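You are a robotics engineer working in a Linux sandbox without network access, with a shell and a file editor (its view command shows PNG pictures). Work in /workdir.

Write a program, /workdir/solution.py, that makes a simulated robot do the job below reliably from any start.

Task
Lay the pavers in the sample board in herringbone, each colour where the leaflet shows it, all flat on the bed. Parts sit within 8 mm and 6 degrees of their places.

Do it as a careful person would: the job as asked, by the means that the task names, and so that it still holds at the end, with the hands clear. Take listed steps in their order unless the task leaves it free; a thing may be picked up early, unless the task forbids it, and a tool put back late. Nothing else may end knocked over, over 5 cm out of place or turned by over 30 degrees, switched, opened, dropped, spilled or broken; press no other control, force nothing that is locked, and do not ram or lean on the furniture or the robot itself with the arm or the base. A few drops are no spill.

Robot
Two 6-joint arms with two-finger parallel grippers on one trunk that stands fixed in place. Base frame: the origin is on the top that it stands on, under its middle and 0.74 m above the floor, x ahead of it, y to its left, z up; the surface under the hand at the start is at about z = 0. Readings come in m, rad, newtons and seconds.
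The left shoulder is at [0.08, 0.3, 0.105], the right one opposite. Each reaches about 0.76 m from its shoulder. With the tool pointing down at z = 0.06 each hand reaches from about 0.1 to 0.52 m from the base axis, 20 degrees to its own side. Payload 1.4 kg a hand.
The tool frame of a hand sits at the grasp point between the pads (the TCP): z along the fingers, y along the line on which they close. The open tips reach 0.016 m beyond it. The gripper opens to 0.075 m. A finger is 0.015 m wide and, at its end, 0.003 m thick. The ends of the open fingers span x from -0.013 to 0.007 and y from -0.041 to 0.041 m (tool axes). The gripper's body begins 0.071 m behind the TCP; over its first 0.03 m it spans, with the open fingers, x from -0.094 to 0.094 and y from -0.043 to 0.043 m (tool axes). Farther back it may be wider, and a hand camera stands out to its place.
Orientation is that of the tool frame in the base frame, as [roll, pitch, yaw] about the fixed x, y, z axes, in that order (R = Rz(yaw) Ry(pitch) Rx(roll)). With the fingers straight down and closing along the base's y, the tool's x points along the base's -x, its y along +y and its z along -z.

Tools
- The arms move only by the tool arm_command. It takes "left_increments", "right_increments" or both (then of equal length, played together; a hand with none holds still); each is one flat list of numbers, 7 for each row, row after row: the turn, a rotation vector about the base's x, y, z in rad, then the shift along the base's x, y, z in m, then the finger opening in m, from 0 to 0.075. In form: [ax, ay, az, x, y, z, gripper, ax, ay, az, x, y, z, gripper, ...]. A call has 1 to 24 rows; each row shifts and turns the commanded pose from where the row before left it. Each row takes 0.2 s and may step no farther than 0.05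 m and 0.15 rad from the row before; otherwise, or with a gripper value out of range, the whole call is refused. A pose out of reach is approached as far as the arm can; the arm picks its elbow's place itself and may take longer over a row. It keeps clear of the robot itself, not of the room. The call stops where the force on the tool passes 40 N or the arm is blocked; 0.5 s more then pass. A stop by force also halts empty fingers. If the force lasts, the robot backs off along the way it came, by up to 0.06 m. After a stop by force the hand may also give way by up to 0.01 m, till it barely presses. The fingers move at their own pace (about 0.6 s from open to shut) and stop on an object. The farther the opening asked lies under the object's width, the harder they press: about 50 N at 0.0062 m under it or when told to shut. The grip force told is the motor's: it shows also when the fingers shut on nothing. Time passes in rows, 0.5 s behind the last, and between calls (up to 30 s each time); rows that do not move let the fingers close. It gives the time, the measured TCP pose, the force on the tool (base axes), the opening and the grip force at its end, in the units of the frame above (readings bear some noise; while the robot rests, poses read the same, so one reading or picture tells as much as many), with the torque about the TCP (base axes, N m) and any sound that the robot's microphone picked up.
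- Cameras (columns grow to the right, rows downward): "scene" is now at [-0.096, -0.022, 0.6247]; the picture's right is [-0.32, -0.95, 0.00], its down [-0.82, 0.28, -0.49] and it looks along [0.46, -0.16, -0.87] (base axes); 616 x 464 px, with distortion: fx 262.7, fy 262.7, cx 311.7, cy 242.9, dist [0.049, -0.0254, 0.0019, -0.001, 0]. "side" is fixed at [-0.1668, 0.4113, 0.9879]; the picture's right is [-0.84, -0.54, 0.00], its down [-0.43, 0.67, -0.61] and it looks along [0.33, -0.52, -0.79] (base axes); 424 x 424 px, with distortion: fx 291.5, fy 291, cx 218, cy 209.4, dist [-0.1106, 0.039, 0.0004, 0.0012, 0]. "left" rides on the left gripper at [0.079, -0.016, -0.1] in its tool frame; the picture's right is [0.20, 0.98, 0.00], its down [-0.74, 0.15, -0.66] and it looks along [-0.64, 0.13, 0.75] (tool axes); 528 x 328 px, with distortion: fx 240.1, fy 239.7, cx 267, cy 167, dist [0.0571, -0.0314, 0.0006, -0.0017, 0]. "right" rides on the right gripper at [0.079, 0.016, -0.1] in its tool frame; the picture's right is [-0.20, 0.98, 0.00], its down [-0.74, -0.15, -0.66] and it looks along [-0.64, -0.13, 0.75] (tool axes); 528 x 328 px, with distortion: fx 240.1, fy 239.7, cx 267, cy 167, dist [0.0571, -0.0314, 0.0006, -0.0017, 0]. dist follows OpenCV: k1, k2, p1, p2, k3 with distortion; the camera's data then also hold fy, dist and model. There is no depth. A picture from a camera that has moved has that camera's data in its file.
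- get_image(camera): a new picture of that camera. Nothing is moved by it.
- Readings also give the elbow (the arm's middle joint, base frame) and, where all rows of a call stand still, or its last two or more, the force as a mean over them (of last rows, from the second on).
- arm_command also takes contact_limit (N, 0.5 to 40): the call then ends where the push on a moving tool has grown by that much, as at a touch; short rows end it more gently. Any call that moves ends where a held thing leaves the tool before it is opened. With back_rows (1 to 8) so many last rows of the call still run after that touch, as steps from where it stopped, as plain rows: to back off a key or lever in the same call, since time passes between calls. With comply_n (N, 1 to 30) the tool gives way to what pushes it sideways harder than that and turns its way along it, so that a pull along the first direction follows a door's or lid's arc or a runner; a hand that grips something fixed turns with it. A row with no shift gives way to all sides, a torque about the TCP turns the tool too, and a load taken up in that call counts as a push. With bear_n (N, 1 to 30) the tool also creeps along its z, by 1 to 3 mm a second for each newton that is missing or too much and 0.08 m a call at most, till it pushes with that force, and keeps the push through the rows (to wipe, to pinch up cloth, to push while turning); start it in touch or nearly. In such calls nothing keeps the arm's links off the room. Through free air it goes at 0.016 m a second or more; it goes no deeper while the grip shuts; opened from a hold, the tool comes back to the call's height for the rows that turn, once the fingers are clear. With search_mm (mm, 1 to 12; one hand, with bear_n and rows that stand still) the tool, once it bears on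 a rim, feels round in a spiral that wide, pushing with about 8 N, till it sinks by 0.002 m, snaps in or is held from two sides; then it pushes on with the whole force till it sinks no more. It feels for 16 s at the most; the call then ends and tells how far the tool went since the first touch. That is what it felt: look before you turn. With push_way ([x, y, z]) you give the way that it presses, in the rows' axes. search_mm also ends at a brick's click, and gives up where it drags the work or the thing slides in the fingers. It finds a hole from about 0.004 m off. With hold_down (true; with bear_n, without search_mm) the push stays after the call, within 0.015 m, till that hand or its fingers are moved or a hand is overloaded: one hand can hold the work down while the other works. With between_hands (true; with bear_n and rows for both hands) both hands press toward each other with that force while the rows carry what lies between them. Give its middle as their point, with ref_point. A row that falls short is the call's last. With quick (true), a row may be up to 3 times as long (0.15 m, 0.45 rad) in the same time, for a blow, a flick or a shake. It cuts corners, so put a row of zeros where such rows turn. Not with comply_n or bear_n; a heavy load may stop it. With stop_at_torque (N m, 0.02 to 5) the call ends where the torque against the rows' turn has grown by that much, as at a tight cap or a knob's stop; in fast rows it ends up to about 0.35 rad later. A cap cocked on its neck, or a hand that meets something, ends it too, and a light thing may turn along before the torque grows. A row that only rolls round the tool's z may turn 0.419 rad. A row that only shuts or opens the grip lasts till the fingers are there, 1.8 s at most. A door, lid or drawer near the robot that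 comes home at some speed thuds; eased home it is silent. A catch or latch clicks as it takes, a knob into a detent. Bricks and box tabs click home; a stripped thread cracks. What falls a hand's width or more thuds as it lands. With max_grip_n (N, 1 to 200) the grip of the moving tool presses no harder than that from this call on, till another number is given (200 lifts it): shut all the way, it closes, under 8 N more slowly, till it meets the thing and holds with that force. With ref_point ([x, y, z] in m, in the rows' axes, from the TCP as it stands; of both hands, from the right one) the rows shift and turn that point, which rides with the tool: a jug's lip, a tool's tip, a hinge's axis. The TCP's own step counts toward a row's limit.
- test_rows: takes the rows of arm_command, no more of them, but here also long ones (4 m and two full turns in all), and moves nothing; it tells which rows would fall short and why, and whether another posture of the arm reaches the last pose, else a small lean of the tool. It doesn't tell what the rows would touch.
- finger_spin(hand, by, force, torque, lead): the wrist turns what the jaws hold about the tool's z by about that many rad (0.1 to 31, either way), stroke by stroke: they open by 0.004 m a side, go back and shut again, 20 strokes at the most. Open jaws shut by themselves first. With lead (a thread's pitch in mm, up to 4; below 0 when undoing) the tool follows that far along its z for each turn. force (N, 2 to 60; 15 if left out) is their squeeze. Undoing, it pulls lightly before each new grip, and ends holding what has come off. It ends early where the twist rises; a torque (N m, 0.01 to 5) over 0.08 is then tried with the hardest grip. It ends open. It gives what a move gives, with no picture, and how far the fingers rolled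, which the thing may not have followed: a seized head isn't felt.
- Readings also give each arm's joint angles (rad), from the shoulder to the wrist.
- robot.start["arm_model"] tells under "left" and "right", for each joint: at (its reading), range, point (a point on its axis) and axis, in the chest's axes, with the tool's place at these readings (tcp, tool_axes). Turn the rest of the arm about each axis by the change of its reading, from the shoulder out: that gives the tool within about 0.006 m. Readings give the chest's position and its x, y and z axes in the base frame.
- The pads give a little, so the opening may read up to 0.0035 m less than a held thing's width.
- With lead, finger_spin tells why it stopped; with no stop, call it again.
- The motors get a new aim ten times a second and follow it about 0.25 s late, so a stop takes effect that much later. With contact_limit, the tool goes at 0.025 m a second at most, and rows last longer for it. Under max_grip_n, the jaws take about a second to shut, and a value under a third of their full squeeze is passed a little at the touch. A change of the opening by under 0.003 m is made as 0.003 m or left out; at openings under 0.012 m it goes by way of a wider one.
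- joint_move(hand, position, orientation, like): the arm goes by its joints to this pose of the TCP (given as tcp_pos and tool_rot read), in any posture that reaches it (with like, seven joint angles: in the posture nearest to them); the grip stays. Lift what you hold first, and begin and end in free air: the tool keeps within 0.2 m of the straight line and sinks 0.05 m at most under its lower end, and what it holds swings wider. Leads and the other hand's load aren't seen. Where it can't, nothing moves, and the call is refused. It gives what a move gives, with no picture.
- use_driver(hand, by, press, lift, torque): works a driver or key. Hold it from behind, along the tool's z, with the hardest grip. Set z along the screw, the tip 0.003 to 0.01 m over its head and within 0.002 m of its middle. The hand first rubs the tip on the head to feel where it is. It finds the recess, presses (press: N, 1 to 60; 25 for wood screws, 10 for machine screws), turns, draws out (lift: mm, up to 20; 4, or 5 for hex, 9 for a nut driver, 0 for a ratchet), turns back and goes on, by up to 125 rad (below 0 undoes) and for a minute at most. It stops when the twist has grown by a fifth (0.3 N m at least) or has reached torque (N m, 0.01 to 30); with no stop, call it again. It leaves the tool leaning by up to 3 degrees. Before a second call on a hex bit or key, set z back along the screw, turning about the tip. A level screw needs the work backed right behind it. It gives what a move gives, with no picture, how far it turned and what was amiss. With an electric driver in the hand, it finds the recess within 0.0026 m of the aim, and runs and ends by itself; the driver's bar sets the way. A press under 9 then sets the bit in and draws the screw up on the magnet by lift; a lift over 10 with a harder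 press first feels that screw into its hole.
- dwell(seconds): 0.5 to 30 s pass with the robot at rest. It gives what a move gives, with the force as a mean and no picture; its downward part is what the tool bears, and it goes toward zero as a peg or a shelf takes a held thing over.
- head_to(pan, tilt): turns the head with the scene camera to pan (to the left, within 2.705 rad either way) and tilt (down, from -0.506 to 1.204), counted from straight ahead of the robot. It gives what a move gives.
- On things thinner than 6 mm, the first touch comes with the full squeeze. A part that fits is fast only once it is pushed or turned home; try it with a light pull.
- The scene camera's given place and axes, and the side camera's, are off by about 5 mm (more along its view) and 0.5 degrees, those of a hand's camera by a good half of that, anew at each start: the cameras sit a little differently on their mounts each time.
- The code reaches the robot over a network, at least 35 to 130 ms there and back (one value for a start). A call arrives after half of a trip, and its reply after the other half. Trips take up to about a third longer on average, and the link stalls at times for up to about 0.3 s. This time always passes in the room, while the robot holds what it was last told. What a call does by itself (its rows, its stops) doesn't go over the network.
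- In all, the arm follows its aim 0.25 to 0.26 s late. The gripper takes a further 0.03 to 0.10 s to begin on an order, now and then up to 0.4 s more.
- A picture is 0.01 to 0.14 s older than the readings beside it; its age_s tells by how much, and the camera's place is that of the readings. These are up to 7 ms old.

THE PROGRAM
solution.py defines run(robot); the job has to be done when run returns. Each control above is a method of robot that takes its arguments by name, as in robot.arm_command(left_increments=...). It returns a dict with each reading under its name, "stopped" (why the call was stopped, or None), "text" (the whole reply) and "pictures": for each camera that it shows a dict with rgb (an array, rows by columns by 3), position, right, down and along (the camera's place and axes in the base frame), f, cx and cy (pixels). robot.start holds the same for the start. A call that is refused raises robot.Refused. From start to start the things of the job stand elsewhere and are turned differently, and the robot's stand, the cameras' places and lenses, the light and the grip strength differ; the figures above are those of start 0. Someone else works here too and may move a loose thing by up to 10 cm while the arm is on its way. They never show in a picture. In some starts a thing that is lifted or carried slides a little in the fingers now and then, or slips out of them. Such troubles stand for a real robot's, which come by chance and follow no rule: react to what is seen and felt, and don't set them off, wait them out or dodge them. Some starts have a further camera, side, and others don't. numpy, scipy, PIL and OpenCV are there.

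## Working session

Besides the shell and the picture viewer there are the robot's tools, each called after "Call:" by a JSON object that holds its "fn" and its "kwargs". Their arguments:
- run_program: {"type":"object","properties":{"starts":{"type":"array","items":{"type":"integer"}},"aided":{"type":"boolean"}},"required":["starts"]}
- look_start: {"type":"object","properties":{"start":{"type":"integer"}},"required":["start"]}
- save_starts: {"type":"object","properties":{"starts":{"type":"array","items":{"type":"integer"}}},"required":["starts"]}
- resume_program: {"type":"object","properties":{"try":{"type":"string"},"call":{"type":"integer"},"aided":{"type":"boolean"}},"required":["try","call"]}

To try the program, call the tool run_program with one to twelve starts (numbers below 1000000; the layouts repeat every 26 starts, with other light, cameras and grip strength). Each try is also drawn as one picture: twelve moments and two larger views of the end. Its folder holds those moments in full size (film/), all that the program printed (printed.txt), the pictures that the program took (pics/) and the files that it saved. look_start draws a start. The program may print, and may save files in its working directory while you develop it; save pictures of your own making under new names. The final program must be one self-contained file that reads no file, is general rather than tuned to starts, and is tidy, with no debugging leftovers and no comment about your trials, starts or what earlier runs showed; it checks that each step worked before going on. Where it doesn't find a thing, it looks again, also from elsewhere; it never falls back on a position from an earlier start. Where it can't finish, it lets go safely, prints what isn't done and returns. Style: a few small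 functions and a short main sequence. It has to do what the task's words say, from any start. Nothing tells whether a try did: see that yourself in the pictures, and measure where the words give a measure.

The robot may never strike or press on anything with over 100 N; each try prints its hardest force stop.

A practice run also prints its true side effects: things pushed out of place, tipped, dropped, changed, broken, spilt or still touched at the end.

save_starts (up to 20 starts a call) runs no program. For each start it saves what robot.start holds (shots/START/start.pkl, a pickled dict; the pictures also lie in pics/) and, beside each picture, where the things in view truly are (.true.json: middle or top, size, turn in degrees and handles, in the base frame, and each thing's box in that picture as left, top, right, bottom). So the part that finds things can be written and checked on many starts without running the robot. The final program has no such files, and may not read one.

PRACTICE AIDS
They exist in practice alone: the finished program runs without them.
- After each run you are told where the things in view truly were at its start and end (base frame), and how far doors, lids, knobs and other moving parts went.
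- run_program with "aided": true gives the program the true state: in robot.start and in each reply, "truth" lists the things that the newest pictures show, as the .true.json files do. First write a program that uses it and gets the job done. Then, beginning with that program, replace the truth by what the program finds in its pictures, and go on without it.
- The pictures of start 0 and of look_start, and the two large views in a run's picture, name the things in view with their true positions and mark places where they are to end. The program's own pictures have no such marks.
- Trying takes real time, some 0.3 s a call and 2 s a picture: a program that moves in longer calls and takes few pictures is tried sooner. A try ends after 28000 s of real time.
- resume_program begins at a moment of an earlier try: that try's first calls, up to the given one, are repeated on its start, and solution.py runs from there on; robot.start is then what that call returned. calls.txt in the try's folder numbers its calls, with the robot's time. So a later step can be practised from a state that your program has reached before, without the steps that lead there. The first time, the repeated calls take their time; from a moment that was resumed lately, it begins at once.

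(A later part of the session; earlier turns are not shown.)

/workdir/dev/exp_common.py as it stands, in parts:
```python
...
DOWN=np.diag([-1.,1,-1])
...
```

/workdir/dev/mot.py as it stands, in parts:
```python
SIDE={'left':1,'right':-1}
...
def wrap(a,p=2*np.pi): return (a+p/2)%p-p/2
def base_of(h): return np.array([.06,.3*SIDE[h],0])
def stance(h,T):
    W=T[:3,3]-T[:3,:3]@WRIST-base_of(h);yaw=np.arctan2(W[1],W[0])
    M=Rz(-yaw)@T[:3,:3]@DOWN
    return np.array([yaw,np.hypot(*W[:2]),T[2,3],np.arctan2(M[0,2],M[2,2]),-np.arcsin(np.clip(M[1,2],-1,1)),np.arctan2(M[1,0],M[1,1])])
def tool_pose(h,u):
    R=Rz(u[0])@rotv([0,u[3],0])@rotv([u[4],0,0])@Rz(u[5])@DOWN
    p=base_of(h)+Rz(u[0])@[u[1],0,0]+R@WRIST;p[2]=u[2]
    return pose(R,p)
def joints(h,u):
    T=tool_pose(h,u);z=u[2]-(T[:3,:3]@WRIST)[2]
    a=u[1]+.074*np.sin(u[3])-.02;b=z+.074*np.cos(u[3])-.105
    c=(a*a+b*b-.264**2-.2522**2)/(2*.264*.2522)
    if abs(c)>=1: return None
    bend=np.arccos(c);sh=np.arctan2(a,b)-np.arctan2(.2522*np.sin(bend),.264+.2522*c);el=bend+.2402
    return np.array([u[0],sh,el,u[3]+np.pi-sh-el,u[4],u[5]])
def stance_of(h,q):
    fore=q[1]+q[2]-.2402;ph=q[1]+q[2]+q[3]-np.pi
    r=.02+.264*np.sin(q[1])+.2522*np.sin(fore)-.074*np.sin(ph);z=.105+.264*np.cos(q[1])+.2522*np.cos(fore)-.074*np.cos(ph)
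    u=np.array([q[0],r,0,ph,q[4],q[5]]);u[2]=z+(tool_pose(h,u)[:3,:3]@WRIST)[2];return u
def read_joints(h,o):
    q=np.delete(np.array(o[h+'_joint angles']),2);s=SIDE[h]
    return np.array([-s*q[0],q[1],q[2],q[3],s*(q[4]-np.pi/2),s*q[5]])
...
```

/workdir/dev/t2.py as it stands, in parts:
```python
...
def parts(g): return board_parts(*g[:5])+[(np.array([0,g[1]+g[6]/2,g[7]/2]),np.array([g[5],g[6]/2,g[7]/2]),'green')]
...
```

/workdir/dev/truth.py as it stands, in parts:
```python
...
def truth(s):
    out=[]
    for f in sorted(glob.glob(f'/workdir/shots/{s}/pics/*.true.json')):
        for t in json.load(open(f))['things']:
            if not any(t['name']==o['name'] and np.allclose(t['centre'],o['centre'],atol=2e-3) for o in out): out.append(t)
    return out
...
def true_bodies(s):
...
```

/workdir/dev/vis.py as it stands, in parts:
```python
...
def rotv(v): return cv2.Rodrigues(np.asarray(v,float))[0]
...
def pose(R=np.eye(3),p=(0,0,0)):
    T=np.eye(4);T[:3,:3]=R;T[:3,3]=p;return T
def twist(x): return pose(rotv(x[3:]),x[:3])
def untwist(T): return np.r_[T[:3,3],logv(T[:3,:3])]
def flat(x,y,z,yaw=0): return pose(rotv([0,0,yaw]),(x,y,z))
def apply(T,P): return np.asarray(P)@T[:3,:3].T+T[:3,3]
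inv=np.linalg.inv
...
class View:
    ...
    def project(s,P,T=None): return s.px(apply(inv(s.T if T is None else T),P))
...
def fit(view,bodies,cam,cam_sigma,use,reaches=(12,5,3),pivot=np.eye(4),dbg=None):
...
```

```bash
cd /workdir && cat dev/vis.py && cat dev/truth.py && cat dev/mont.py && cat dev/exp3.py
```

```text
import numpy as np, cv2
from scipy.spatial.transform import Rotation as Rot
def rotv(v): return cv2.Rodrigues(np.asarray(v,float))[0]
def logv(R): return Rot.from_matrix(R).as_rotvec()
def pose(R=np.eye(3),p=(0,0,0)):
    T=np.eye(4);T[:3,:3]=R;T[:3,3]=p;return T
def twist(x): return pose(rotv(x[3:]),x[:3])
def untwist(T): return np.r_[T[:3,3],logv(T[:3,:3])]
def flat(x,y,z,yaw=0): return pose(rotv([0,0,yaw]),(x,y,z))
def apply(T,P): return np.asarray(P)@T[:3,:3].T+T[:3,3]
inv=np.linalg.inv
PAL={'table':(85,112,145),'wood':(180,130,65),'sand':(160,145,108),'red':(160,70,55),'dark':(75,77,80),'buff':(200,160,90),'green':(40,95,55)}
OPP=np.array([[1/3,1/3,1/3],[1.5,-1.5,0],[.75,.75,-1.5]])   # log rgb -> lightness, two chromas
def feat(rgb): return np.log(np.asarray(rgb,np.float32)+8)@OPP.T.astype(np.float32)
CORN=np.array([[x,y,z] for x in(-1,1) for y in(-1,1) for z in(-1,1)],float)
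EDGES=[(i,j) for i in range(8) for j in range(i) if bin(i^j).count('1')==1]
class View:
    def __init__(s,p):
        s.f=np.array([p['f'],p.get('fy',p['f'])]);s.c=np.array([p['cx'],p['cy']])
        K=np.array([[s.f[0],0,s.c[0]],[0,s.f[1],s.c[1]],[0,0,1]])
        h,w=p['rgb'].shape[:2]
        mx,my=cv2.initUndistortRectifyMap(K,np.array(p.get('dist',np.zeros(5)),float),None,K,(w,h),cv2.CV_32FC1)
        s.rgb=cv2.remap(p['rgb'].astype(np.float32),mx,my,cv2.INTER_CUBIC,borderMode=cv2.BORDER_REPLICATE).clip(0,255)
        s.ok=((mx>1)&(my>1)&(mx<w-2)&(my<h-2)).astype(np.uint8)
        s.T=pose(Rot.from_matrix(np.c_[p['right'],p['down'],p['along']]).as_matrix(),p['position'])
    def px(s,C): return C[...,:2]/np.maximum(C[...,2:],1e-3)*s.f+s.c
    def project(s,P,T=None): return s.px(apply(inv(s.T if T is None else T),P))
    def rays(s,uv): return np.concatenate([(uv-s.c)/s.f,np.ones(uv.shape[:-1]+(1,))],-1)
def sample(img,uv):
    sh=uv.shape[:-1];m=uv.reshape(-1,sh[-1],2).astype(np.float32)
    return cv2.remap(img,m,None,cv2.INTER_LINEAR).reshape(sh+img.shape[2:])
class Body:
    def __init__(s,T,parts,sigma=None): s.T=T;s.parts=parts;s.sigma=sigma
def cast(bodies,cam,rays):
    D=rays@cam[:3,:3].T;o=cam[:3,3]
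    best=np.where(D[:,2]<-1e-6,-o[2]/np.minimum(D[:,2],-1e-6),9.);look=np.tile(feat(PAL['table']),(len(D),1))
    for b in bodies:
        Ti=inv(b.T);d=D@Ti[:3,:3].T;oo=apply(Ti,o);d=np.where(abs(d)<1e-9,1e-9,d)
        for c,hs,col in b.parts:
            t1=(np.array(c)-hs-oo)/d;t2=(np.array(c)+hs-oo)/d
            near=np.minimum(t1,t2);t=near.max(1);hit=(t<np.maximum(t1,t2).min(1))&(t>0)&(t<best)
            best[hit]=t[hit];up=abs(b.T[2,:3])[near[hit].argmax(1)]
            look[hit]=feat(PAL[col])+np.outer(1-up,[-.4,0,0])
    return best,look
def edge_points(view,bodies,cam,use,step=6):
    P=[];Dr=[];own=[];tag=[]
    for k in use:
        b=bodies[k];M=inv(cam)@b.T
        for pi,(c,hs,col) in enumerate(b.parts):
            V=c+CORN*hs;C=apply(M,V)
            for ei,(i,j) in enumerate(EDGES):
                L=np.linalg.norm(V[i]-V[j]);n=int(L*view.f[0]/max(np.linalg.norm(C[i]+C[j])/2,.1)/step)
                if n<1: continue
                t=(np.arange(n)+.5)/n;P.append(V[i]+t[:,None]*(V[j]-V[i]));Dr.append(np.tile((V[j]-V[i])/L,(n,1)));own+= [k]*n;tag+=[(pi,ei)]*n
    P=np.concatenate(P);Dr=np.concatenate(Dr);own=np.array(own);tag=np.array(tag)
    M=np.array([inv(cam)@b.T for b in bodies])[own]
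    C=np.einsum('nij,nj->ni',M[:,:3,:3],P)+M[:,:3,3];uv=view.px(C)
    tan=view.px(C+1e-3*np.einsum('nij,nj->ni',M[:,:3,:3],Dr))-uv;tan/=np.linalg.norm(tan,axis=1,keepdims=True)+1e-12
    ok=(C[:,2]>.03)&(sample(cv2.erode(view.ok,np.ones((7,7)),borderValue=0),uv[None])[0]>0)
    P,own,tag,C,uv,tan=[a[ok] for a in(P,own,tag,C,uv,tan)]
    if not len(P): return None
    nrm=tan[:,::-1]*[1,-1]
    dep,look=cast(bodies,cam,view.rays(np.concatenate([uv,uv+1.5*nrm,uv-1.5*nrm])));n=len(P)
    jump=look[n:2*n]-look[2*n:]
    ok=(dep[:n]>C[:,2]-.0007)&(np.linalg.norm(jump,axis=1)>.12)
    return [a[ok] for a in(P,own,tag,uv,nrm,jump)]
def candidates(view,uv,nrm,jump,reach):
    t=np.arange(-reach-2,reach+2.01,.5);tan=nrm[:,::-1]*[-1,1]
    line=uv[:,None]+t[None,:,None]*nrm[:,None]
    prof=sum(sample(view.rgb,line+u*tan[:,None]) for u in(-2,-1,0,1,2))/5
    valid=sample(view.ok,line)>0
    F=feat(prof);step=F[:,8:]-F[:,:-8]          # over +-2 px
    g=np.linalg.norm(prof[:,6:-2]-prof[:,2:-6],axis=2)   # over +-1 px
    size=np.linalg.norm(jump,axis=1)[:,None]
    along=np.einsum('ntc,nc->nt',step,jump)/size
    cos=along/(np.linalg.norm(step,axis=2)+1e-6)
    score=np.clip(along/(.6*size),0,1)*np.clip(cos,0,1)**2*(valid[:,8:]&valid[:,:-8])
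    a,b,c=g[:,:-2],g[:,1:-1],g[:,2:]
    peak=(b>=a)&(b>c)
    off=t[5:-5]+.25*(a-c)/np.minimum(a-2*b+c,-1e-6)*peak
    score=score[:,1:-1]*peak
    k=np.argsort(-score,axis=1)[:,:4]
    return np.take_along_axis(off,k,1),np.take_along_axis(score,k,1)
def skew_rows(g,P): return np.concatenate([g,np.cross(P,g)],1)
def fit(view,bodies,cam,cam_sigma,use,reaches=(12,5,3),pivot=np.eye(4),dbg=None):
    free=[k for k in use if bodies[k].sigma is not None];T0={k:bodies[k].T for k in free};tool0=cam@pivot;tool=tool0
    W=1/np.concatenate([cam_sigma]+[bodies[k].sigma for k in free])**2
    for reach in reaches:
        e=edge_points(view,bodies,tool@inv(pivot),use)
        if e is None or len(e[0])<3: return tool@inv(pivot),None
        P,own,tag,uv,nrm,jump=e
        off,score=candidates(view,uv,nrm,jump,reach)
        for sig in np.geomspace(reach/2,max(.6,reach/6),6):
            B=np.array([b.T for b in bodies])[own];M=inv(tool)@B
            Q=np.einsum('nij,nj->ni',M[:,:3,:3],P)+M[:,:3,3];C=apply(pivot,Q)
            d=np.sum((view.px(C)-uv)*nrm,1)
            r=off-d[:,None];w=score*np.exp(-.5*(r/sig)**2);w/=w.sum(1,keepdims=True)+.08
            wt=w.sum(1);res=(w*r).sum(1)/(wt+1e-9)
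            nf=nrm*view.f/C[:,2:];g=np.c_[nf,-np.sum(nf*C[:,:2],1)/C[:,2]]@pivot[:3,:3]
            J=np.zeros((len(P),len(W)));J[:,:6]=-skew_rows(g,Q)
            gb=np.einsum('ni,nij->nj',g,M[:,:3,:3])
            for n,k in enumerate(free): J[own==k,6*n+6:6*n+12]=skew_rows(gb,P)[own==k]
            x=np.concatenate([untwist(inv(tool0)@tool)]+[untwist(inv(T0[k])@bodies[k].T) for k in free])
            A=J.T*(wt/(sig*1.5)**2);H=A@J+np.diag(W)
            dx=np.linalg.solve(H,A@res-W*x)
            tool=tool@twist(dx[:6])
            for n,k in enumerate(free): bodies[k].T=bodies[k].T@twist(dx[6*n+6:6*n+12])
    return tool@inv(pivot),dict(cov=inv(H),wt=wt,res=res,own=own,tag=tag,uv=uv+(d+res)[:,None]*nrm,pred=uv+d[:,None]*nrm,P=P,nrm=nrm)
def draw(view,info,scale=2):
    im=cv2.resize(view.rgb.astype(np.uint8)[...,::-1],None,fx=scale,fy=scale,interpolation=cv2.INTER_CUBIC)
    for i in (info if isinstance(info,list) else [info]):
      if i is None: continue
      for p,w in zip(i['pred'],i['wt']): cv2.circle(im,tuple(np.round(((p+.5)*scale-.5)*4).astype(int)),5,(0,255,0) if w>.5 else (255,0,255),-1,cv2.LINE_AA,2)
    return im
def board_parts(a=.169,b=.117,w=.012,H=.026,hb=.012):
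    A=np.array
    return [(A([0,s*(b-w/2),H/2]),A([a,w/2,H/2]),'wood') for s in(1,-1)]+[(A([s*(a-w/2),0,H/2]),A([w/2,b-w,H/2]),'wood') for s in(1,-1)]+[(A([0,0,hb/2]),A([a-w,b-w,hb/2]),'sand')]
LABEL=(np.array([0,.1335,.006]),np.array([.1,.0165,.006]),'green')
import json,glob,numpy as np,pickle
def truth(s):
    out=[]
    for f in sorted(glob.glob(f'/workdir/shots/{s}/pics/*.true.json')):
        for t in json.load(open(f))['things']:
            if not any(t['name']==o['name'] and np.allclose(t['centre'],o['centre'],atol=2e-3) for o in out): out.append(t)
    return out
def start(s): return pickle.load(open(f'/workdir/shots/{s}/start.pkl','rb'))
if __name__=='__main__':
  for s in range(40):
    T=truth(s); d=start(s)
    from collections import Counter
    b=[t for t in T if t['name']=='sample board'][0]
    x=[t for t in T if t['name'].startswith('box')]
    p=d['pictures']['scene']
    print(s,dict(Counter(t['name'][:4] for t in T)),b['centre'],b['size'],b['yaw'],[ (t['centre'][:2]) for t in x],{tuple(t['size']) for t in T if 'paver' in t['name']},list(d['pictures'])[3:],p['position'],p['f'],p['rgb'].shape[:2],d['pictures']['left']['f'],d['pictures']['left']['rgb'].shape[:2])
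def true_bodies(s):
    import vis
    T=truth(s);out=[];k=0
    for t in T:
        if t['name']=='sample board': out.append(vis.Body(vis.flat(*t['centre'][:2],0,np.radians(t['yaw']))@vis.flat(0,-.0165,0),vis.board_parts()))
    d=start(s)
    for t in T:
        if 'paver' in t['name']:
            col='buff'
            if 'clay' in t['name']:
                col='dark'
                for ss in (s%26,s%26+26):
                  if ss<40:
                    for p in start(ss)['pictures'].values():
                        v=vis.View(p);M=vis.flat(*t['centre'],np.radians(t['yaw']))
                        uv=v.project(vis.apply(M,[[a,0,.01] for a in(-.03,0,.03)]))
                        if p['rgb'].shape[0]>400 and (vis.feat(vis.sample(v.rgb,uv[None])[0])[:,1]>.6).any(): col='red'
            out.append(vis.Body(vis.flat(*t['centre'][:2],.0125,np.radians(t['yaw'])),[(np.zeros(3),np.array(t['size'])/2,col)]))
    return out
import cv2,sys,numpy as np
def mont(files,out,cols=3,scale=1.0,labels=None):
    ims=[]
    for i,f in enumerate(files):
        im=cv2.imread(f) if isinstance(f,str) else f.copy()
        im=cv2.resize(im,None,fx=scale,fy=scale,interpolation=cv2.INTER_CUBIC if scale>1 else cv2.INTER_AREA)
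        lab=labels[i] if labels else (f[-30:] if isinstance(f,str) else str(i))
        cv2.putText(im,str(lab),(4,16),0,0.5,(0,255,255),1)
        ims.append(im)
    H=max(i.shape[0] for i in ims);W=max(i.shape[1] for i in ims)
    rows=(len(ims)+cols-1)//cols
    M=np.zeros((rows*H,cols*W,3),np.uint8)
    for i,im in enumerate(ims):
        M[(i//cols)*H:(i//cols)*H+im.shape[0],(i%cols)*W:(i%cols)*W+im.shape[1]]=im
    cv2.imwrite(out,M)
if __name__=='__main__':
    mont(sys.argv[4:],sys.argv[1],int(sys.argv[2]),float(sys.argv[3]))
def run(robot):
    x=X(robot);h='right';rng=np.random.default_rng(1)
    np.set_printoptions(precision=1,suppress=True,linewidth=160)
    def err(T): M=x.T(h);return np.r_[(M[:3,3]-T[:3,3])*1e3,np.degrees(logv(M[:3,:3]@T[:3,:3].T))]
    def go(T,n=2,**k):
        for i in range(n): goto(x,h,T,still=1,**k)
    def pic(c=h): return x.call('get_image',camera=c)
    try:
        tr=robot.start['truth'];b=tr[0];B=flat(*b['centre'][:2],0,np.radians(b['yaw']))@flat(0,-.0165,0)
        for i in range(14):
            while True:
                p=B[:3,3]+[rng.uniform(-.12,.06),rng.uniform(-.12,.12),rng.uniform(.06,.11)];T=pose(down(rng.uniform(-1.8,1.8),rng.uniform(-.2,.2)),p)
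                q=joints(h,stance(h,T))
                if q is not None and q[2]>.6 and q[3]<1.42 and abs(q[5])<1.85: break
            goto(x,h,pose(x.T(h)[:3,:3],[*x.T(h)[:2,3],.09]));go(T,1);settle(x,h,T);pic()
        ps=[t for t in tr if t['name']=='clay paver'];ps.sort(key=lambda t:abs(np.hypot(t['centre'][0]-.06,t['centre'][1]+.3)-.33));t=ps[0]
        c=t['centre'];a=np.arctan2(c[1]+.3,c[0]-.06);R=down(wrap(np.radians(t['yaw'])-a,np.pi)+a)
        go(pose(R,[*c[:2],.1]),1);go(pose(R,[*c[:2],.06]));pic();go(pose(R,[*c[:2],.025]),2);x.step(h,[0,0,0],g=0.0,still=1);x.step(h,[0,0,.08],n=4);pic()
        for yaw,off in[(0,[0,0]),(1.57,[-.04,-.06]),(-1.2,[.04,.08])]:
            T=pose(down(yaw),B[:3,3]+[*off,.085]);go(pose(T[:3,:3],[*T[:2,3],.1]),1)
            for k in range(3): settle(x,h,T);print('settle',err(T))
            for k in range(4):
                T=pose(rotv(rng.normal(size=3)*.015)@T[:3,:3],T[:3,3]+rng.normal(size=3)*[.002,.002,.0005])
                settle(x,h,T);print('shift ',err(T));pic()
            T=pose(T[:3,:3],T[:3,3]-[0,0,.022]);x.step(h,[0,0,-.022],n=4,still=2);print('down  ',err(T));pic()
            x.step(h,[0,0,.04])
    finally: x.save()
```

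```bash
cd /workdir && ls runs/006_start11 runs/006_start11/film runs/006_start11/pics | head -80; cat dev/t7.py dev/t9.py dev/t2.py
```

```text
runs/006_start11:
calls.txt
film
film.png
log.pkl
pics
printed.txt
solution.py

runs/006_start11/film:
00_0s.png
01_12s.png
02_24s.png
03_48s.png
04_59s.png
05_71s.png
06_83s.png
07_95s.png
08_107s.png
09_128s.png
10_144s.png
11_160s.png

runs/006_start11/pics:
000_left.json
000_left.png
000_right.json
000_right.png
000_scene.json
000_scene.png
000_side.json
000_side.png
005_right.json
005_right.png
010_right.json
010_right.png
015_right.json
015_right.png
020_right.json
020_right.png
025_right.json
025_right.png
030_right.json
030_right.png
035_right.json
035_right.png
040_right.json
040_right.png
045_right.json
045_right.png
050_right.json
050_right.png
055_right.json
055_right.png
060_right.json
060_right.png
065_right.json
065_right.png
069_right.json
069_right.png
074_right.json
074_right.png
080_right.json
080_right.png
088_right.json
088_right.png
090_right.json
090_right.png
092_right.json
092_right.png
095_right.json
095_right.png
097_right.json
097_right.png
106_right.json
106_right.png
108_right.json
108_right.png
110_right.json
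110_right.png
import sys,pickle;sys.path.insert(0,'dev')
from vis import *;from mont import mont;from truth import *
np.set_printoptions(precision=1,suppress=True,linewidth=160)
def TT(o,h): return pose(Rot.from_euler('xyz',o[h+'_tool_rot']).as_matrix(),o[h+'_tcp_pos'])
OUT=np.array([(8.3,5.3,-14),(8.2,1.8,12.2),(8.2,-.6,12.2),(-3.5,-.8,14.5),(-14,-.8,0)])*1e-3
def tips(v,mount,g):
    grey=v.rgb.mean(2);J=[];r=[];Q=[];dr=[]
    grid=np.stack(np.meshgrid(*[np.arange(-12,12.1,.5)]*2),-1).reshape(-1,1,2)
    for s in(-1,1):
        P=(OUT+[0,g/2,0])*[1,s,1];uv=v.project(P,mount);pts=[];ns=[]
        for a,b in zip(uv,uv[1:]):
            L=np.linalg.norm(b-a);n=max(int(L/1.5),2);pts.append(a+(np.arange(n)[:,None]+.5)/n*(b-a));ns.append(np.tile((b-a)[::-1]*[-s,s]/L,(n,1)))
        pts=np.concatenate(pts);ns=np.concatenate(ns)
        c=np.tanh((sample(grey,pts+ns+grid)-sample(grey,pts-ns+grid))/25).mean(1)
        k=c.argmax();w=np.maximum(c-.9*c[k],0);sh=w@grid[:,0]/w.sum()
        Q.append(c[k]);r+=list(sh);J.append((v.project(P[1]+np.eye(3)*1e-3,mount)-uv[1]).T*1e3);dr.append(pts+sh)
    J=np.vstack(J);x=np.linalg.lstsq(J,r,rcond=None)[0]
    return x,np.linalg.norm(J@x-r),min(Q),np.vstack(dr)
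A={'left':[],'right':[]};ims=[]
for s in range(40):
    d=start(s)
    for h in A:
        v=View(d['pictures'][h]);x,res,q,pts=tips(v,inv(TT(d,h))@v.T,.075);A[h].append(np.r_[x*1e3,res,q*10])
        if s<6: ims.append(draw(v,dict(pred=pts[::2],wt=np.ones(len(pts))),4)[400:760,650:1500])
for h in A:
    a=np.array(A[h]);ok=(a[:,4]>3.5)&(a[:,3]<2);print(h,ok.sum(),a[ok].mean(0),a[ok].std(0),np.median(a[ok],0));print(a[~ok])
mont(ims,'/tmp/a.png',2,.8)
L=pickle.load(open('runs/005_start19/log.pkl','rb'));d=start(19);v=View(d['pictures']['right']);mount=inv(TT(d,'right'))@v.T
for n,k,o in L:
    if n=='arm_command': last=o
    if n=='get_image' and 'right' in o['pictures'] and last['right_opening']>.07:
        x,res,q,pts=tips(View(o['pictures']['right']),mount,last['right_opening']);print(x*1e3,'%.1f %.2f'%(res,q))
import sys,pickle;sys.path.insert(0,'dev')
from vis import *;from mont import mont;from truth import *
np.set_printoptions(precision=1,suppress=True,linewidth=200,formatter={'float':lambda v:'%5.1f'%v})
def TT(o,h): return pose(Rot.from_euler('xyz',o[h+'_tool_rot']).as_matrix(),o[h+'_tcp_pos'])
rng=np.random.default_rng(0);ims=[]
for s in range(0,26):
    d=start(s);bs=true_bodies(s);line=[]
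    for h in('left','right'):
        v=View(d['pictures'][h]);tool=TT(d,h);piv=inv(v.T)@tool
        for sg in(1,-1):
            P=np.array([(8,2,14),(-4,-2,16),(-45,-2,-50),(9,26,-52),(9,26,-90),(9,0,-90)])*1e-3
            cv2.fillConvexPoly(v.ok,cv2.convexHull(v.project((P+[0,.0375,0])*[1,sg,1],inv(piv)).astype(np.int32)),0)
        v.ok[262:,100:430]=0
        best=None
        for r in range(14):
            c0=v.T@piv@twist(rng.normal(size=6)*([.004]*3+[.03]*3)*(r>0))@inv(piv)
            cam,info=fit(v,bs,c0,np.array([.005]*3+[.04]*3),range(len(bs)),(14,8,4),piv)
            if info and(best is None or info['wt'].sum()>best[1]['wt'].sum()): best=cam,info
        if best:
            e=untwist(inv(tool)@best[0]@piv);line+=[h[0],e[:3]*1e3,np.degrees(e[3:]),'%3d %.2f'%(len(best[1]['wt']),best[1]['wt'].mean())]
    print('%2d'%s,*line)
import sys,pickle;sys.path.insert(0,'dev')
from vis import *;from mont import mont;from truth import *
from scipy.optimize import least_squares
np.set_printoptions(precision=2,suppress=True,linewidth=160)
L=pickle.load(open('runs/004_start19/log.pkl','rb'))
B=flat(.386,-.017,0,np.radians(-89))@flat(0,-.0165,0)
V=[]
for n,k,o in L[5:]:
    if n=='arm_command': last=o
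    if n=='get_image':
        v=View(o['pictures']['right'])
        tool=pose(Rot.from_euler('xyz',last['right_tool_rot']).as_matrix(),last['right_tcp_pos'])
        v.piv=inv(v.T)@tool;v.tool=tool
        m=np.zeros_like(v.ok)
        cv2.fillPoly(m,[np.array([[198,138],[208,140],[224,262],[262,265],[270,290],[360,286],[326,130],[332,114],[365,143],[465,215],[480,240],[450,328],[75,328],[78,298],[110,243]])],1)
        v.ok[m>0]=0
        V.append(v)
def parts(g): return board_parts(*g[:5])+[(np.array([0,g[1]+g[6]/2,g[7]/2]),np.array([g[5],g[6]/2,g[7]/2]),'green')]
g=np.array([.169,.117,.012,.026,.012,.1,.033,.02])
rng=np.random.default_rng(0)
cams=[v.T for v in V]
for it in range(4):
    infos=[]
    for i,v in enumerate(V):
        best=None
        for r in range(8 if it<2 else 1):
            c0=cams[i]@v.piv@twist(rng.normal(size=6)*([.003]*3+[.015]*3)*(r>0))@inv(v.piv)
            cam,info=fit(v,[Body(B,parts(g))],c0,np.array([.01]*3+[.04]*3),[0],(12,8,5,3) if it<2 else (5,3),v.piv)
            if best is None or info['wt'].sum()>best[1]['wt'].sum(): best=cam,info
        cams[i]=best[0];infos.append(best[1])
    # bundle
    def ts(P,tag,g):
        out=[]
        for p,(pi,ei) in zip(P,tag):
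            c,hs,_=parts(g)[pi];out.append((p-c)/hs)
        return np.array(out)
    U=[ts(i['P'],i['tag'],g) for i in infos]
    def resid(x):
        gg=x[:8]*1e-3;pp=parts(gg);Cc=np.array([p[0] for p in pp]);Hs=np.array([p[1] for p in pp]);R=[]
        for i,(v,inf) in enumerate(zip(V,infos)):
            P=Cc[inf['tag'][:,0]]+U[i]*Hs[inf['tag'][:,0]]
            uv=v.project(apply(B,P),cams[i]@twist(x[8+6*i:14+6*i]*1e-3))
            R.append(np.sum((uv-inf['uv'])*inf['nrm'],1)*np.sqrt(inf['wt']))
        R.append([(x[0]-169)*100,(x[3]-26)*.3]);R.append((x[:8]-g*1e3)*.02);R.append(x[8:]*.02)
        return np.concatenate(R)
    s=least_squares(resid,np.r_[g*1e3,np.zeros(6*len(V))],loss='soft_l1',f_scale=.5)
    g=s.x[:8]*1e-3;print(g*1e3,s.cost)
    cams=[c@twist(s.x[8+6*i:14+6*i]*1e-3) for i,c in enumerate(cams)]
for v,cam,info in zip(V,cams,infos):
    e=untwist(inv(v.tool)@cam@v.piv);print(e[:3]*1e3,np.degrees(e[3:]),info['wt'].mean(),np.sqrt(np.diag(info['cov']))[:3]*1e3,np.sqrt(np.average(info['res']**2,weights=info['wt'])))
mont([draw(v,i) for v,i in zip(V,infos)][:6],'/tmp/a.png',2,.9)
```

View /workdir/start0/pics/000_scene.png

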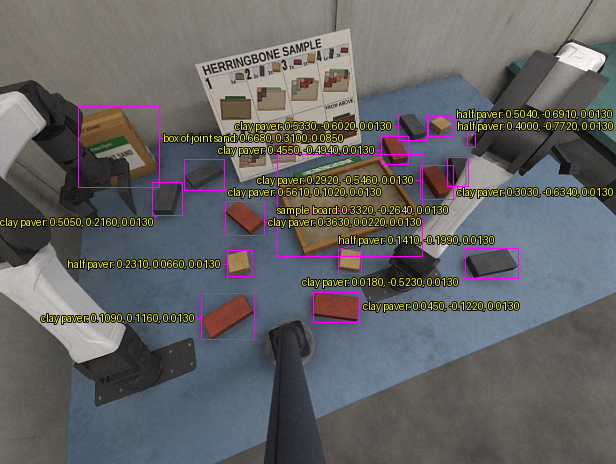

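```bash
cd /workdir && python dev/mont.py /tmp/a.png 3 0.9 runs/006_start11/pics/0{74,80,97}_right.png $(ls runs/006_start9/pics/*_right.png | sed -n '16,17p;21p') $(ls runs/006_start23/pics/*_right.png | sed -n '16,17p;21p'); sed -n 68,84p runs/006_start11/calls.txt | cut -c1-200
```

```text
68 103.1 s arm_command
69 105.2 s arm_command
70 107.2 s arm_command
71 107.3 s get_image
72 109.5 s arm_command
73 109.5 s get_image
74 111.6 s arm_command
75 111.7 s get_image
76 113.8 s arm_command
77 113.9 s get_image
78 115.6 s arm_command
79 115.7 s get_image
80 116.6 s arm_command
81 120.0 s arm_command
82 121.9 s arm_command
83 123.9 s arm_command
84 126.0 s arm_command
```

View /tmp/a.png

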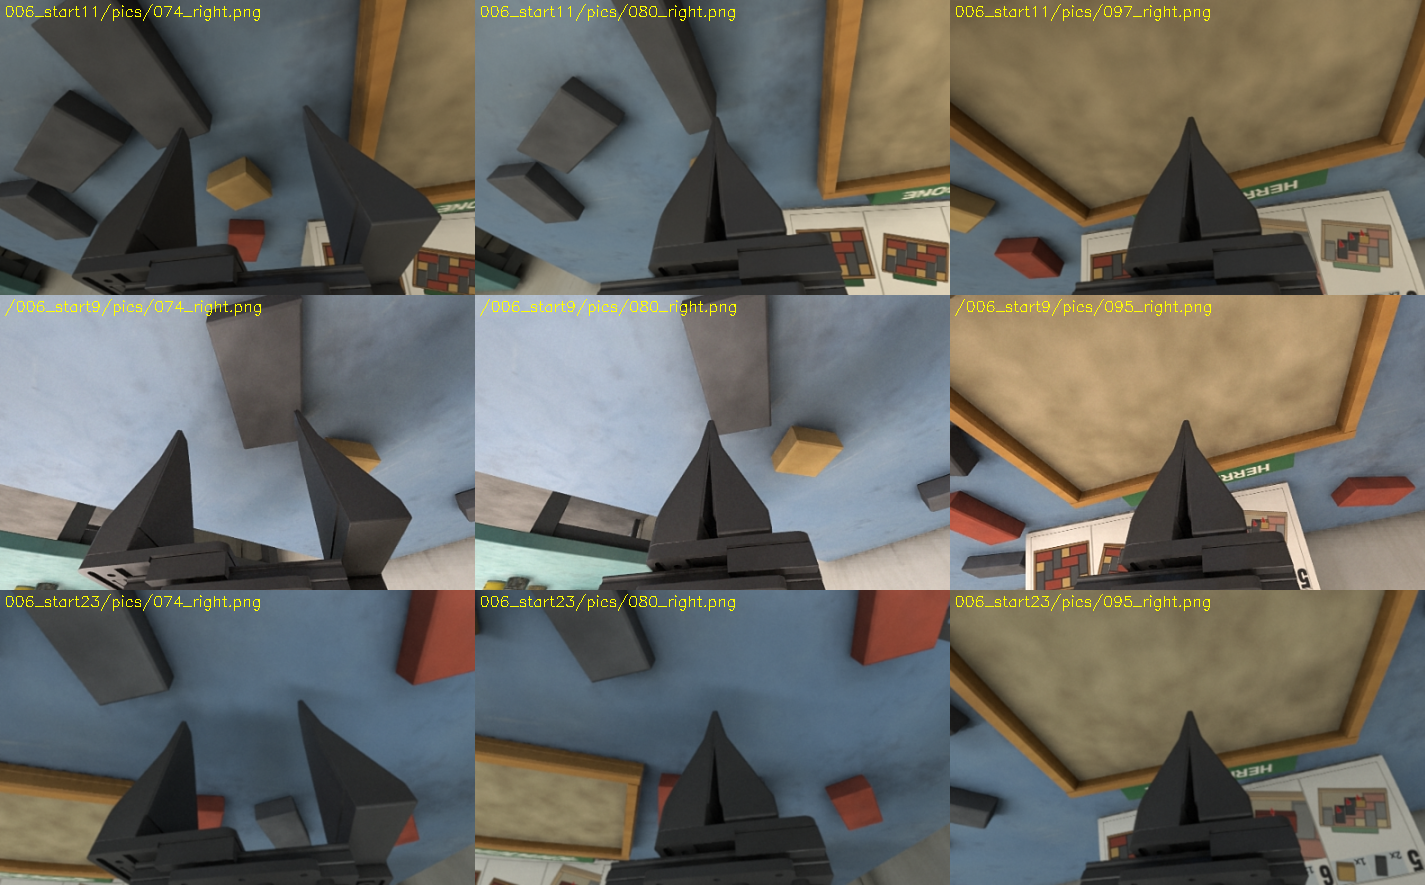

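```bash
cd /workdir && cat > dev/t10.py <<'EOF'
import sys,pickle;sys.path.insert(0,'dev')
from vis import *;from truth import *
exec(open('dev/exp_common.py').read().split('def rotv')[0]+"DOWN=np.diag([-1.,1,-1])\n"+open('dev/mot.py').read())
from scipy.optimize import least_squares
np.set_printoptions(precision=1,suppress=True,linewidth=200,formatter={'float':lambda v:'%5.1f'%v})
def TT(o,h): return pose(Rot.from_euler('xyz',o[h+'_tool_rot']).as_matrix(),o[h+'_tcp_pos'])
rng=np.random.default_rng(0);h='right';ALL={}
for s in(11,9,23):
    L=pickle.load(open(f'runs/006_start{s}/log.pkl','rb'));bs=true_bodies(s);bs[0].parts.append((np.array([0,.1335,.0105]),np.array([.11,.0165,.0105]),'green'));rows=[];E=np.eye(4)
    for n,k,o in L:
        if n=='arm_command': last=o
        if n=='get_image' and len(rows)<14:
            v=View(o['pictures'][h]);tool=TT(last,h);piv=inv(v.T)@tool
            for sg in(1,-1):
                P=np.array([(8,2,14),(-4,-2,16),(-45,-2,-50),(9,26,-52),(9,26,-90),(9,0,-90)])*1e-3
                cv2.fillConvexPoly(v.ok,cv2.convexHull(v.project((P+[0,.0375,0])*[1,sg,1],inv(piv)).astype(np.int32)),0)
            v.ok[262:,100:430]=0;best=None
            for r in range(10):
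                c0=tool@E@twist(rng.normal(size=6)*([.004]*3+[.025]*3)*(r>0))@inv(piv)
                cam,info=fit(v,bs,c0,np.array([.01]*3+[.05]*3),range(len(bs)),(14,8,4),piv)
                if info and(best is None or info['wt'].sum()>best[1]['wt'].sum()): best=cam,info
            E=inv(tool)@best[0]@piv;e=untwist(E);q=read_joints(h,last)
            print(s,np.degrees(q),e[:3]*1e3,np.degrees(e[3:]),'%3d %.2f'%(len(best[1]['wt']),best[1]['wt'].mean()));rows.append((q,tool,best[0]@piv,best[1]['wt'].mean()))
    ALL[s]=rows
pickle.dump(ALL,open('/tmp/E.pkl','wb'))
EOF
python dev/t10.py
```

```text
11 [ 36.6  15.5  96.8  63.4   3.3  54.6] [ -8.2  -0.3  -1.6] [  2.2  -2.2   2.2] 328 0.72
11 [ 28.1   5.8 105.6  56.5  -4.7 -19.7] [ -2.9   4.2  -3.7] [ -1.4  -3.1   2.8] 319 0.76
11 [ 16.8  18.7  91.7  66.0   3.0  42.5] [ -1.6   0.3  -3.3] [  1.9  -3.1   2.3] 307 0.70
11 [ -9.0   2.2 110.3  62.8  -5.5 -54.1] [ -5.8  -1.6  -3.0] [ -3.1  -1.3   2.9] 396 0.67
11 [ 16.3  13.1 100.4  67.5 -11.8  83.4] [ -2.2  -5.6  -1.7] [  0.7  -1.6   3.0] 151 0.81
11 [  1.3  18.7  96.4  68.0  10.1 -73.1] [ -4.1   0.7  -2.7] [ -3.1  -0.7   2.2] 224 0.76
11 [  4.3   7.9 102.4  70.1  -3.1  53.6] [ -0.5   2.6  -1.6] [  2.8  -3.1   3.0] 358 0.61
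11 [ -7.2  19.1  88.3  61.1  -0.2  -3.4] [ -4.9  -4.6  -2.0] [ -0.3  -3.4   2.8] 309 0.63
11 [ 16.6  21.7  88.6  74.1   7.3 -67.7] [ -1.8   2.6  -2.0] [ -3.1  -0.5   2.3] 315 0.71
11 [  1.9   5.9 104.9  69.7   6.7 -75.9] [ -3.9   0.5  -3.4] [ -3.2  -0.2   2.5] 245 0.79
11 [ 26.6  19.1  92.6  61.5   2.8  36.1] [ -2.1   3.3  -5.1] [  2.1  -2.9   2.7] 342 0.70
11 [ 43.1   2.9 105.2  71.5  -1.0  33.6] [ -8.6   4.4  -0.7] [  1.5  -3.1   2.5] 331 0.71
11 [ -0.7   5.4 108.0  72.7  -6.3  45.2] [ -1.1   0.7   0.6] [  2.3  -3.4   3.1] 358 0.55
11 [ 13.8   5.3 109.3  73.3  -9.2  48.4] [ -3.8   4.5  13.8] [  5.9  -3.0   3.2] 204 0.66
9 [ 51.5  17.0  94.5  62.8   2.8  41.2] [ -7.3  13.6  -1.9] [  3.2  -5.0  -0.3] 460 0.52
9 [ 44.8   5.6 105.7  58.1  -7.2 -35.9] [  9.5  16.9  13.1] [ -0.4  -9.1   2.1] 296 0.30
9 [ 31.9  13.7  98.1  63.8   2.3  27.8] [ -2.7  23.9   6.5] [  2.3  -7.2   1.7] 340 0.46
9 [  7.7 -10.1 122.3  65.7  -6.4 -70.5] [ -1.2  14.9   1.5] [ -4.1  -2.2   3.4] 360 0.52
9 [ 32.5   9.8 104.5  69.7 -10.8  66.7] [  8.6  16.6  15.4] [  2.5  -6.3   4.7] 154 0.39
9 [ 15.8   6.3 109.9  62.7  10.7 -87.8] [  6.0   8.6  -8.4] [ -3.2   1.2  -0.0] 192 0.81
9 [ 20.7  -0.5 112.0  70.2  -2.6  36.8] [ -1.2   6.7   4.1] [ -0.4  -3.4   1.2] 359 0.44
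9 [  5.1   7.0 103.5  58.1  -2.6 -15.3] [  2.1   5.3  -6.2] [ -1.6  -4.9   1.0] 319 0.76
9 [ 31.1  16.4  93.4  71.4   7.6 -82.1] [ 14.1  11.1  -7.1] [ -3.8   1.0  -0.0] 296 0.69
9 [ 18.9  -3.1 114.4  67.8   7.3 -92.8] [ 12.4   2.6  -7.9] [ -5.7   1.0  -0.1] 218 0.80
9 [ 41.4  17.1  95.0  59.7   1.4  21.3] [ 19.9  10.4 -24.3] [ -1.7  -3.7   0.6] 373 0.37
9 [ 59.8   6.6 100.2  71.7  -0.7  17.1] [ -9.6  22.6  -1.4] [  0.9  -5.4   0.3] 420 0.82
9 [ 17.1  -5.2 118.2  73.6  -4.7  28.0] [  1.7  11.4  -0.7] [  2.2  -5.6   1.0] 353 0.67
9 [ 32.9   1.3 112.3  75.4  -5.8  29.4] [ -2.4  15.8   1.7] [  2.5  -5.9   1.3] 254 0.67
23 [ 37.8  21.5  89.8  64.5   3.3  53.1] [ -0.3   7.5  -5.7] [  1.5  -2.6   4.7] 349 0.73
23 [ 29.5   9.6 101.4  57.0  -5.1 -21.4] [  5.7   6.0  -9.8] [ -2.6  -2.0   4.8] 257 0.77
23 [ 18.7  21.8  87.3  67.4   3.1  40.7] [  5.0   4.8  -6.9] [  0.5  -3.1   4.4] 336 0.80
23 [ -5.5   3.6 109.0  63.1  -5.7 -57.9] [ -0.7   1.9  -9.1] [ -3.7  -0.1   5.1] 393 0.77
23 [ 18.4  16.2  96.1  69.0 -11.9  80.8] [  6.3   0.3  -4.5] [  0.2  -2.8   4.6] 142 0.76
23 [  3.7  21.1  94.0  67.8  10.6 -75.7] [  7.1   6.8  -9.0] [ -2.9   1.2   3.7] 199 0.79
23 [  6.8  10.5  99.1  71.2  -3.2  50.8] [  5.8   2.9  -7.0] [  0.7  -3.0   4.7] 347 0.61
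23 [ -4.4  21.8  84.7  62.0  -0.9  -6.0] [  2.5  -2.2  -9.0] [ -2.2  -2.6   4.5] 323 0.79
23 [ 18.6  24.5  83.4  75.6   7.3 -69.6] [  5.0   2.7  -8.3] [ -3.8   0.6   4.1] 313 0.71
23 [  4.8   8.3 101.5  70.0   6.9 -79.0] [  1.9   2.4 -10.8] [ -3.6   1.1   4.3] 230 0.78
23 [ 28.1  22.3  87.9  62.4   2.3  34.2] [  3.5   6.7  -7.0] [  0.3  -3.1   4.4] 316 0.78
23 [ 43.5   6.9 100.1  72.3  -1.0  33.0] [ -0.7  11.2  -5.2] [  0.4  -3.0   5.0] 367 0.76
23 [  2.5   6.5 105.2  73.7  -6.3  41.6] [  6.6   3.3  -3.2] [  0.7  -3.8   4.9] 353 0.72
23 [ 16.7   8.5 104.5  74.2  -9.1  45.7] [  4.3   5.4  -2.5] [  0.9  -3.3   4.9] 186 0.78
```

```bash
cd /workdir && cat > dev/t11.py <<'EOF'
import sys,pickle;sys.path.insert(0,'dev')
from vis import *;from truth import *
exec("DOWN=np.diag([-1.,1,-1])\n"+open('dev/mot.py').read())
LO=np.array([-2.5,-1.45,.45,-1.48,-1.45,-1.98]);HI=np.array([2.5,2,2.95,1.48,1.45,1.98])
def ok(h,T):
    q=joints(h,stance(h,T));return q is not None and (q>LO).all() and (q<HI).all()
def can(h,P,yaw,pitch,z0,z1,side=0):
    return all(ok(h,pose(rotv([0,0,yaw])@DOWN@rotv([0,pitch,0])@rotv([side,0,0]),[*P[:2],z])) for z in(z0,z1))
from collections import Counter
C=Counter()
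PLAN=[(0,0,'H'),(1.5,0,'D'),(.5,1,'D'),(0,2,'H'),(0,3.5,'R'),(1,2.5,'R'),(.5,5,'D'),(2,1.5,'R'),(3,.5,'R'),(1.5,4,'D'),(2.5,3,'D'),(3,2,'H'),(2,5,'H'),(3,4.5,'R')]
for s in range(26):
    T=truth(s)+[t for t in (truth(s+26) if s<14 else []) if not any(np.allclose(t['centre'],o['centre'],atol=.01) for o in truth(s))];line=[]
    for t in T:
        if 'paver' not in t['name']: continue
        n=4 if 'half' in t['name'] else 2;c=np.array(t['centre']);lv=None
        for lvl,(ps,ss) in enumerate([([0],[0]),([-.25,.25],[0]),([-.55,-.4,.4,.55],[0]),([-.55,-.25,0,.25,.55],[-.2,.2])]):
            if any(can(h,c,np.radians(t['yaw'])+k*2*np.pi/n,p,.03,.075,sd) for h in SIDE for k in range(n) for p in ps for sd in ss): lv=lvl;break
        C[lv]+=1
        if lv is None or lv==3:
            h=min(SIDE,key=lambda h:np.linalg.norm((c-base_of(h))[:2]));d=c-base_of(h)
            line.append('%s%s r%.2f a%d'%(lv,t['name'][0],np.hypot(*d[:2]),np.degrees(wrap(np.radians(t['yaw'])-np.arctan2(d[1],d[0]),2*np.pi/n))))
    b=[t for t in T if t['name']=='sample board'][0];B=flat(*b['centre'][:2],0,np.radians(b['yaw']))@flat(0,-.0165,0);sl=''
    for r,c,k in PLAN:
        P=apply(B,[(c-2.5)*.052,(1.5-r)*.052,0]);n=4 if k=='H' else 2;y=np.radians(b['yaw'])+(np.pi/2 if k=='D' else 0);w=''
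        for h in SIDE:
            w+=h[0].upper() if any(can(h,P,y+j*2*np.pi/n,0,.05,.09) for j in range(n)) else h[0] if any(can(h,P,y+j*2*np.pi/n,p,.05,.09) for j in range(n) for p in(-.5,-.25,.25,.5)) else '.'
        sl+=w+' '
    print('%2d'%s,len(T),sl,line)
print(C)
print({t['name'] for s in range(26) for t in truth(s)})
EOF
python dev/t11.py
```

```text
 0 16 lR lR .R .R .R .R .R .R lR .R .R .R .R .R  ['3h r0.58 a-20', '3h r0.59 a-34']
 1 16 .R .R .R .R .R .R .R .R .r .R .R .R lR lR  ['Noneh r0.61 a-36']
 2 16 .R .R .R .R .R .R .R .R .R .R .R .R .R .R  ['3c r0.55 a-49', 'Nonec r0.64 a86']
 3 16 .r l. lr lR lR lr LR lr l. LR Lr Lr LR LR  []
 4 16 Lr lr Lr Lr L. L. L. L. l. L. l. L. L. L.  []
 5 16 lR .R .R .R .R .R .R .R .R .R .R .R .R .R  ['Nonec r0.62 a67', 'Noneh r0.62 a28']
 6 17 Lr Lr Lr Lr lR LR lR LR Lr LR LR LR LR LR  ['3h r0.58 a-43']
 7 15 LR lr Lr Lr Lr Lr L. lr lr L. l. l. L. L.  []
 8 16 .r lR .r .R .R .R .R lR lR .R .R lR .R .R  ['3c r0.56 a77']
 9 16 lr LR lR lR .R lR .R lR LR .R lR LR .R .R  ['Nonec r0.57 a-88', 'Nonec r0.58 a-75']
10 15 L. L. L. L. L. L. Lr L. L. L. Lr L. Lr Lr  ['Nonec r0.64 a-64', '3c r0.50 a-85']
11 16 .R lR .R .R .R .R .R .R lR .R .R .R .R .R  ['3c r0.57 a46']
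12 15 L. L. L. L. L. L. l. L. L. L. L. L. Lr Lr  ['Nonec r0.62 a25']
13 16 L. L. L. L. L. L. L. L. L. L. L. L. Lr Lr  ['3c r0.55 a-73', 'Nonec r0.65 a-83']
14 16 L. L. L. L. lr Lr lr Lr Lr lr Lr Lr lR LR  []
15 16 L. L. Lr lr lr lr .R Lr Lr lR LR LR lR lR  []
16 15 L. L. L. L. L. L. Lr L. L. Lr Lr L. Lr Lr  []
17 16 L. L. L. L. lr Lr lr Lr Lr lr Lr Lr lR LR  ['3c r0.52 a-86']
18 16 L. L. L. L. Lr Lr LR Lr Lr LR LR Lr LR LR  []
19 16 L. Lr lr lr lr lr .R Lr Lr lR lR LR lR lR  []
20 15 L. L. L. L. L. L. L. L. L. L. L. L. Lr Lr  ['Nonec r0.62 a56', '3c r0.56 a-52', 'Nonec r0.62 a75']
21 15 L. L. L. L. L. L. Lr L. L. Lr Lr L. Lr Lr  []
22 16 L. L. L. L. lr Lr lr Lr L. Lr Lr Lr LR LR  []
23 16 .r lR .R .R .R .R .R .R lR .R .R lR .R .R  ['Nonec r0.61 a-82']
24 16 .R .R .R .R .R .R .R .R .R .R .R .R .R .R  ['Noneh r0.62 a-22']
25 16 .R lR .R .R .R .R .R .R lR .R .R .R .R .R  ['Nonec r0.64 a-83']
Counter({0: 257, 1: 47, 2: 36, None: 14, 3: 10})
{'sample board', 'leaflet', 'half paver', 'clay paver', 'box of joint sand'}
```

```bash
cd /workdir && cat > dev/t12.py <<'EOF'
import sys,pickle;sys.path.insert(0,'dev')
from vis import *
exec("DOWN=np.diag([-1.,1,-1])\n"+open('dev/mot.py').read())
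from scipy.optimize import least_squares
np.set_printoptions(precision=1,suppress=True,linewidth=200,formatter={'float':lambda v:'%5.1f'%v})
ALL=pickle.load(open('/tmp/E.pkl','rb'));h='right'
FK=lambda q:tool_pose(h,stance_of(h,q))
for s,rows in ALL.items():
    rows=[r for r in rows if r[3]>.6]
    def res(x,raw=False):
        out=[]
        for q,tool,true,w in rows:
            P=FK(q+x[:6])@inv(FK(q))@tool@twist(x[6:12]);out.append(untwist(inv(P)@true))
        out=np.array(out)
        if raw: return out
        return np.r_[(out/([.002]*3+[.008]*3)).ravel(),x[:6]/.04,x[6:9]/.003,x[9:]/.006]
    x=least_squares(res,np.zeros(12),loss='soft_l1').x
    print(s,np.degrees(x[:6]),x[6:9]*1e3,np.degrees(x[9:]))
    for r,e in zip(rows,res(x,1)): print('   ',np.degrees(r[0]),e[:3]*1e3,np.degrees(e[3:]))
EOF
python dev/t12.py
```

```text
11 [ -0.4  -3.1   3.0  -3.2   0.6  -2.2] [ -3.3  -0.2   0.2] [  0.2  -0.2   0.0]
    [ 36.6  15.5  96.8  63.4   3.3  54.6] [ -4.9  -1.0   1.8] [ -0.3   0.4  -0.2]
    [ 28.1   5.8 105.6  56.5  -4.7 -19.7] [  0.9   3.2  -1.5] [  0.0  -0.2  -0.1]
    [ 16.8  18.7  91.7  66.0   3.0  42.5] [  1.9  -0.6   0.1] [ -0.0  -0.1  -0.1]
    [ -9.0   2.2 110.3  62.8  -5.5 -54.1] [ -2.6  -2.6  -2.5] [ -0.3   0.2  -0.1]
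    [ 16.3  13.1 100.4  67.5 -11.8  83.4] [ -0.3  -8.2   0.5] [ -2.5  -0.4  -0.3]
    [  1.3  18.7  96.4  68.0  10.1 -73.1] [ -1.0  -0.7   1.2] [  0.0  -0.3   0.1]
    [  4.3   7.9 102.4  70.1  -3.1  53.6] [  2.3   0.5  -1.8] [  0.4  -0.4   0.2]
    [ -7.2  19.1  88.3  61.1  -0.2  -3.4] [ -0.1  -5.4   2.9] [  0.3  -0.1   0.1]
    [ 16.6  21.7  88.6  74.1   7.3 -67.7] [  1.7   1.0   2.1] [  0.0   0.3   0.1]
    [  1.9   5.9 104.9  69.7   6.7 -75.9] [ -0.7  -0.4  -2.0] [ -0.1   0.1   0.3]
    [ 26.6  19.1  92.6  61.5   2.8  36.1] [  1.8   2.6  -1.1] [  0.5   0.2   0.2]
    [ 43.1   2.9 105.2  71.5  -1.0  33.6] [ -5.7   2.9  -1.9] [  0.1   0.1  -0.2]
    [ 13.8   5.3 109.3  73.3  -9.2  48.4] [ -0.1   2.3  10.8] [  3.8  -0.3   0.0]
9 [  1.0  -4.2   3.1  -3.8   1.3  -1.6] [  2.7   5.9   0.5] [  0.9  -0.3   0.0]
    [ 15.8   6.3 109.9  62.7  10.7 -87.8] [ -6.8   0.9  -0.7] [  0.6   0.2   0.3]
    [  5.1   7.0 103.5  58.1  -2.6 -15.3] [  0.7 -11.4   1.2] [  0.3  -0.2   0.1]
    [ 31.1  16.4  93.4  71.4   7.6 -82.1] [  0.9   1.9   3.3] [  0.2   0.6   0.0]
    [ 18.9  -3.1 114.4  67.8   7.3 -92.8] [  1.0  -4.2  -2.9] [ -2.0  -0.3  -0.1]
    [ 59.8   6.6 100.2  71.7  -0.7  17.1] [ -7.4   8.2   2.6] [ -0.1   0.1  -0.4]
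    [ 17.1  -5.2 118.2  73.6  -4.7  28.0] [  4.4  -1.0  -4.1] [  0.1  -0.3  -0.0]
    [ 32.9   1.3 112.3  75.4  -5.8  29.4] [  0.6   3.3  -0.0] [  0.2  -0.6   0.1]
23 [ -0.7  -2.9   1.7  -1.6   1.6  -3.8] [  4.1   0.1   0.4] [ -0.1   0.0   0.0]
    [ 37.8  21.5  89.8  64.5   3.3  53.1] [ -2.7   4.7   2.7] [  0.3   0.4   0.3]
    [ 29.5   9.6 101.4  57.0  -5.1 -21.4] [  3.2   2.1  -2.2] [ -0.1  -0.0   0.1]
    [ 18.7  21.8  87.3  67.4   3.1  40.7] [  2.1   1.2   1.2] [  0.0   0.1  -0.0]
    [ -5.5   3.6 109.0  63.1  -5.7 -57.9] [ -5.0  -1.6  -2.8] [ -0.4   0.0   0.3]
    [ 18.4  16.2  96.1  69.0 -11.9  80.8] [  0.7  -4.6   1.2] [ -2.0  -0.7  -0.5]
    [  3.7  21.1  94.0  67.8  10.6 -75.7] [  1.4   2.4   1.8] [  0.4   0.3  -0.3]
    [  6.8  10.5  99.1  71.2  -3.2  50.8] [  1.3  -2.0  -2.6] [ -0.2   0.1  -0.0]
    [ -4.4  21.8  84.7  62.0  -0.9  -6.0] [  0.3  -5.6   0.7] [ -0.2   0.0  -0.0]
    [ 18.6  24.5  83.4  75.6   7.3 -69.6] [ -0.4  -1.2   2.6] [ -0.4   0.0  -0.1]
    [  4.8   8.3 101.5  70.0   6.9 -79.0] [ -3.8  -0.5  -2.5] [ -0.4  -0.0   0.1]
    [ 28.1  22.3  87.9  62.4   2.3  34.2] [  1.4   3.7   1.9] [  0.2   0.1  -0.0]
    [ 43.5   6.9 100.1  72.3  -1.0  33.0] [ -4.5   6.6  -0.9] [  0.4   0.2   0.4]
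    [  2.5   6.5 105.2  73.7  -6.3  41.6] [  1.9  -2.2  -1.1] [  0.2  -0.7   0.0]
    [ 16.7   8.5 104.5  74.2  -9.1  45.7] [ -0.3  -0.0  -0.4] [  0.4  -0.2  -0.1]
```

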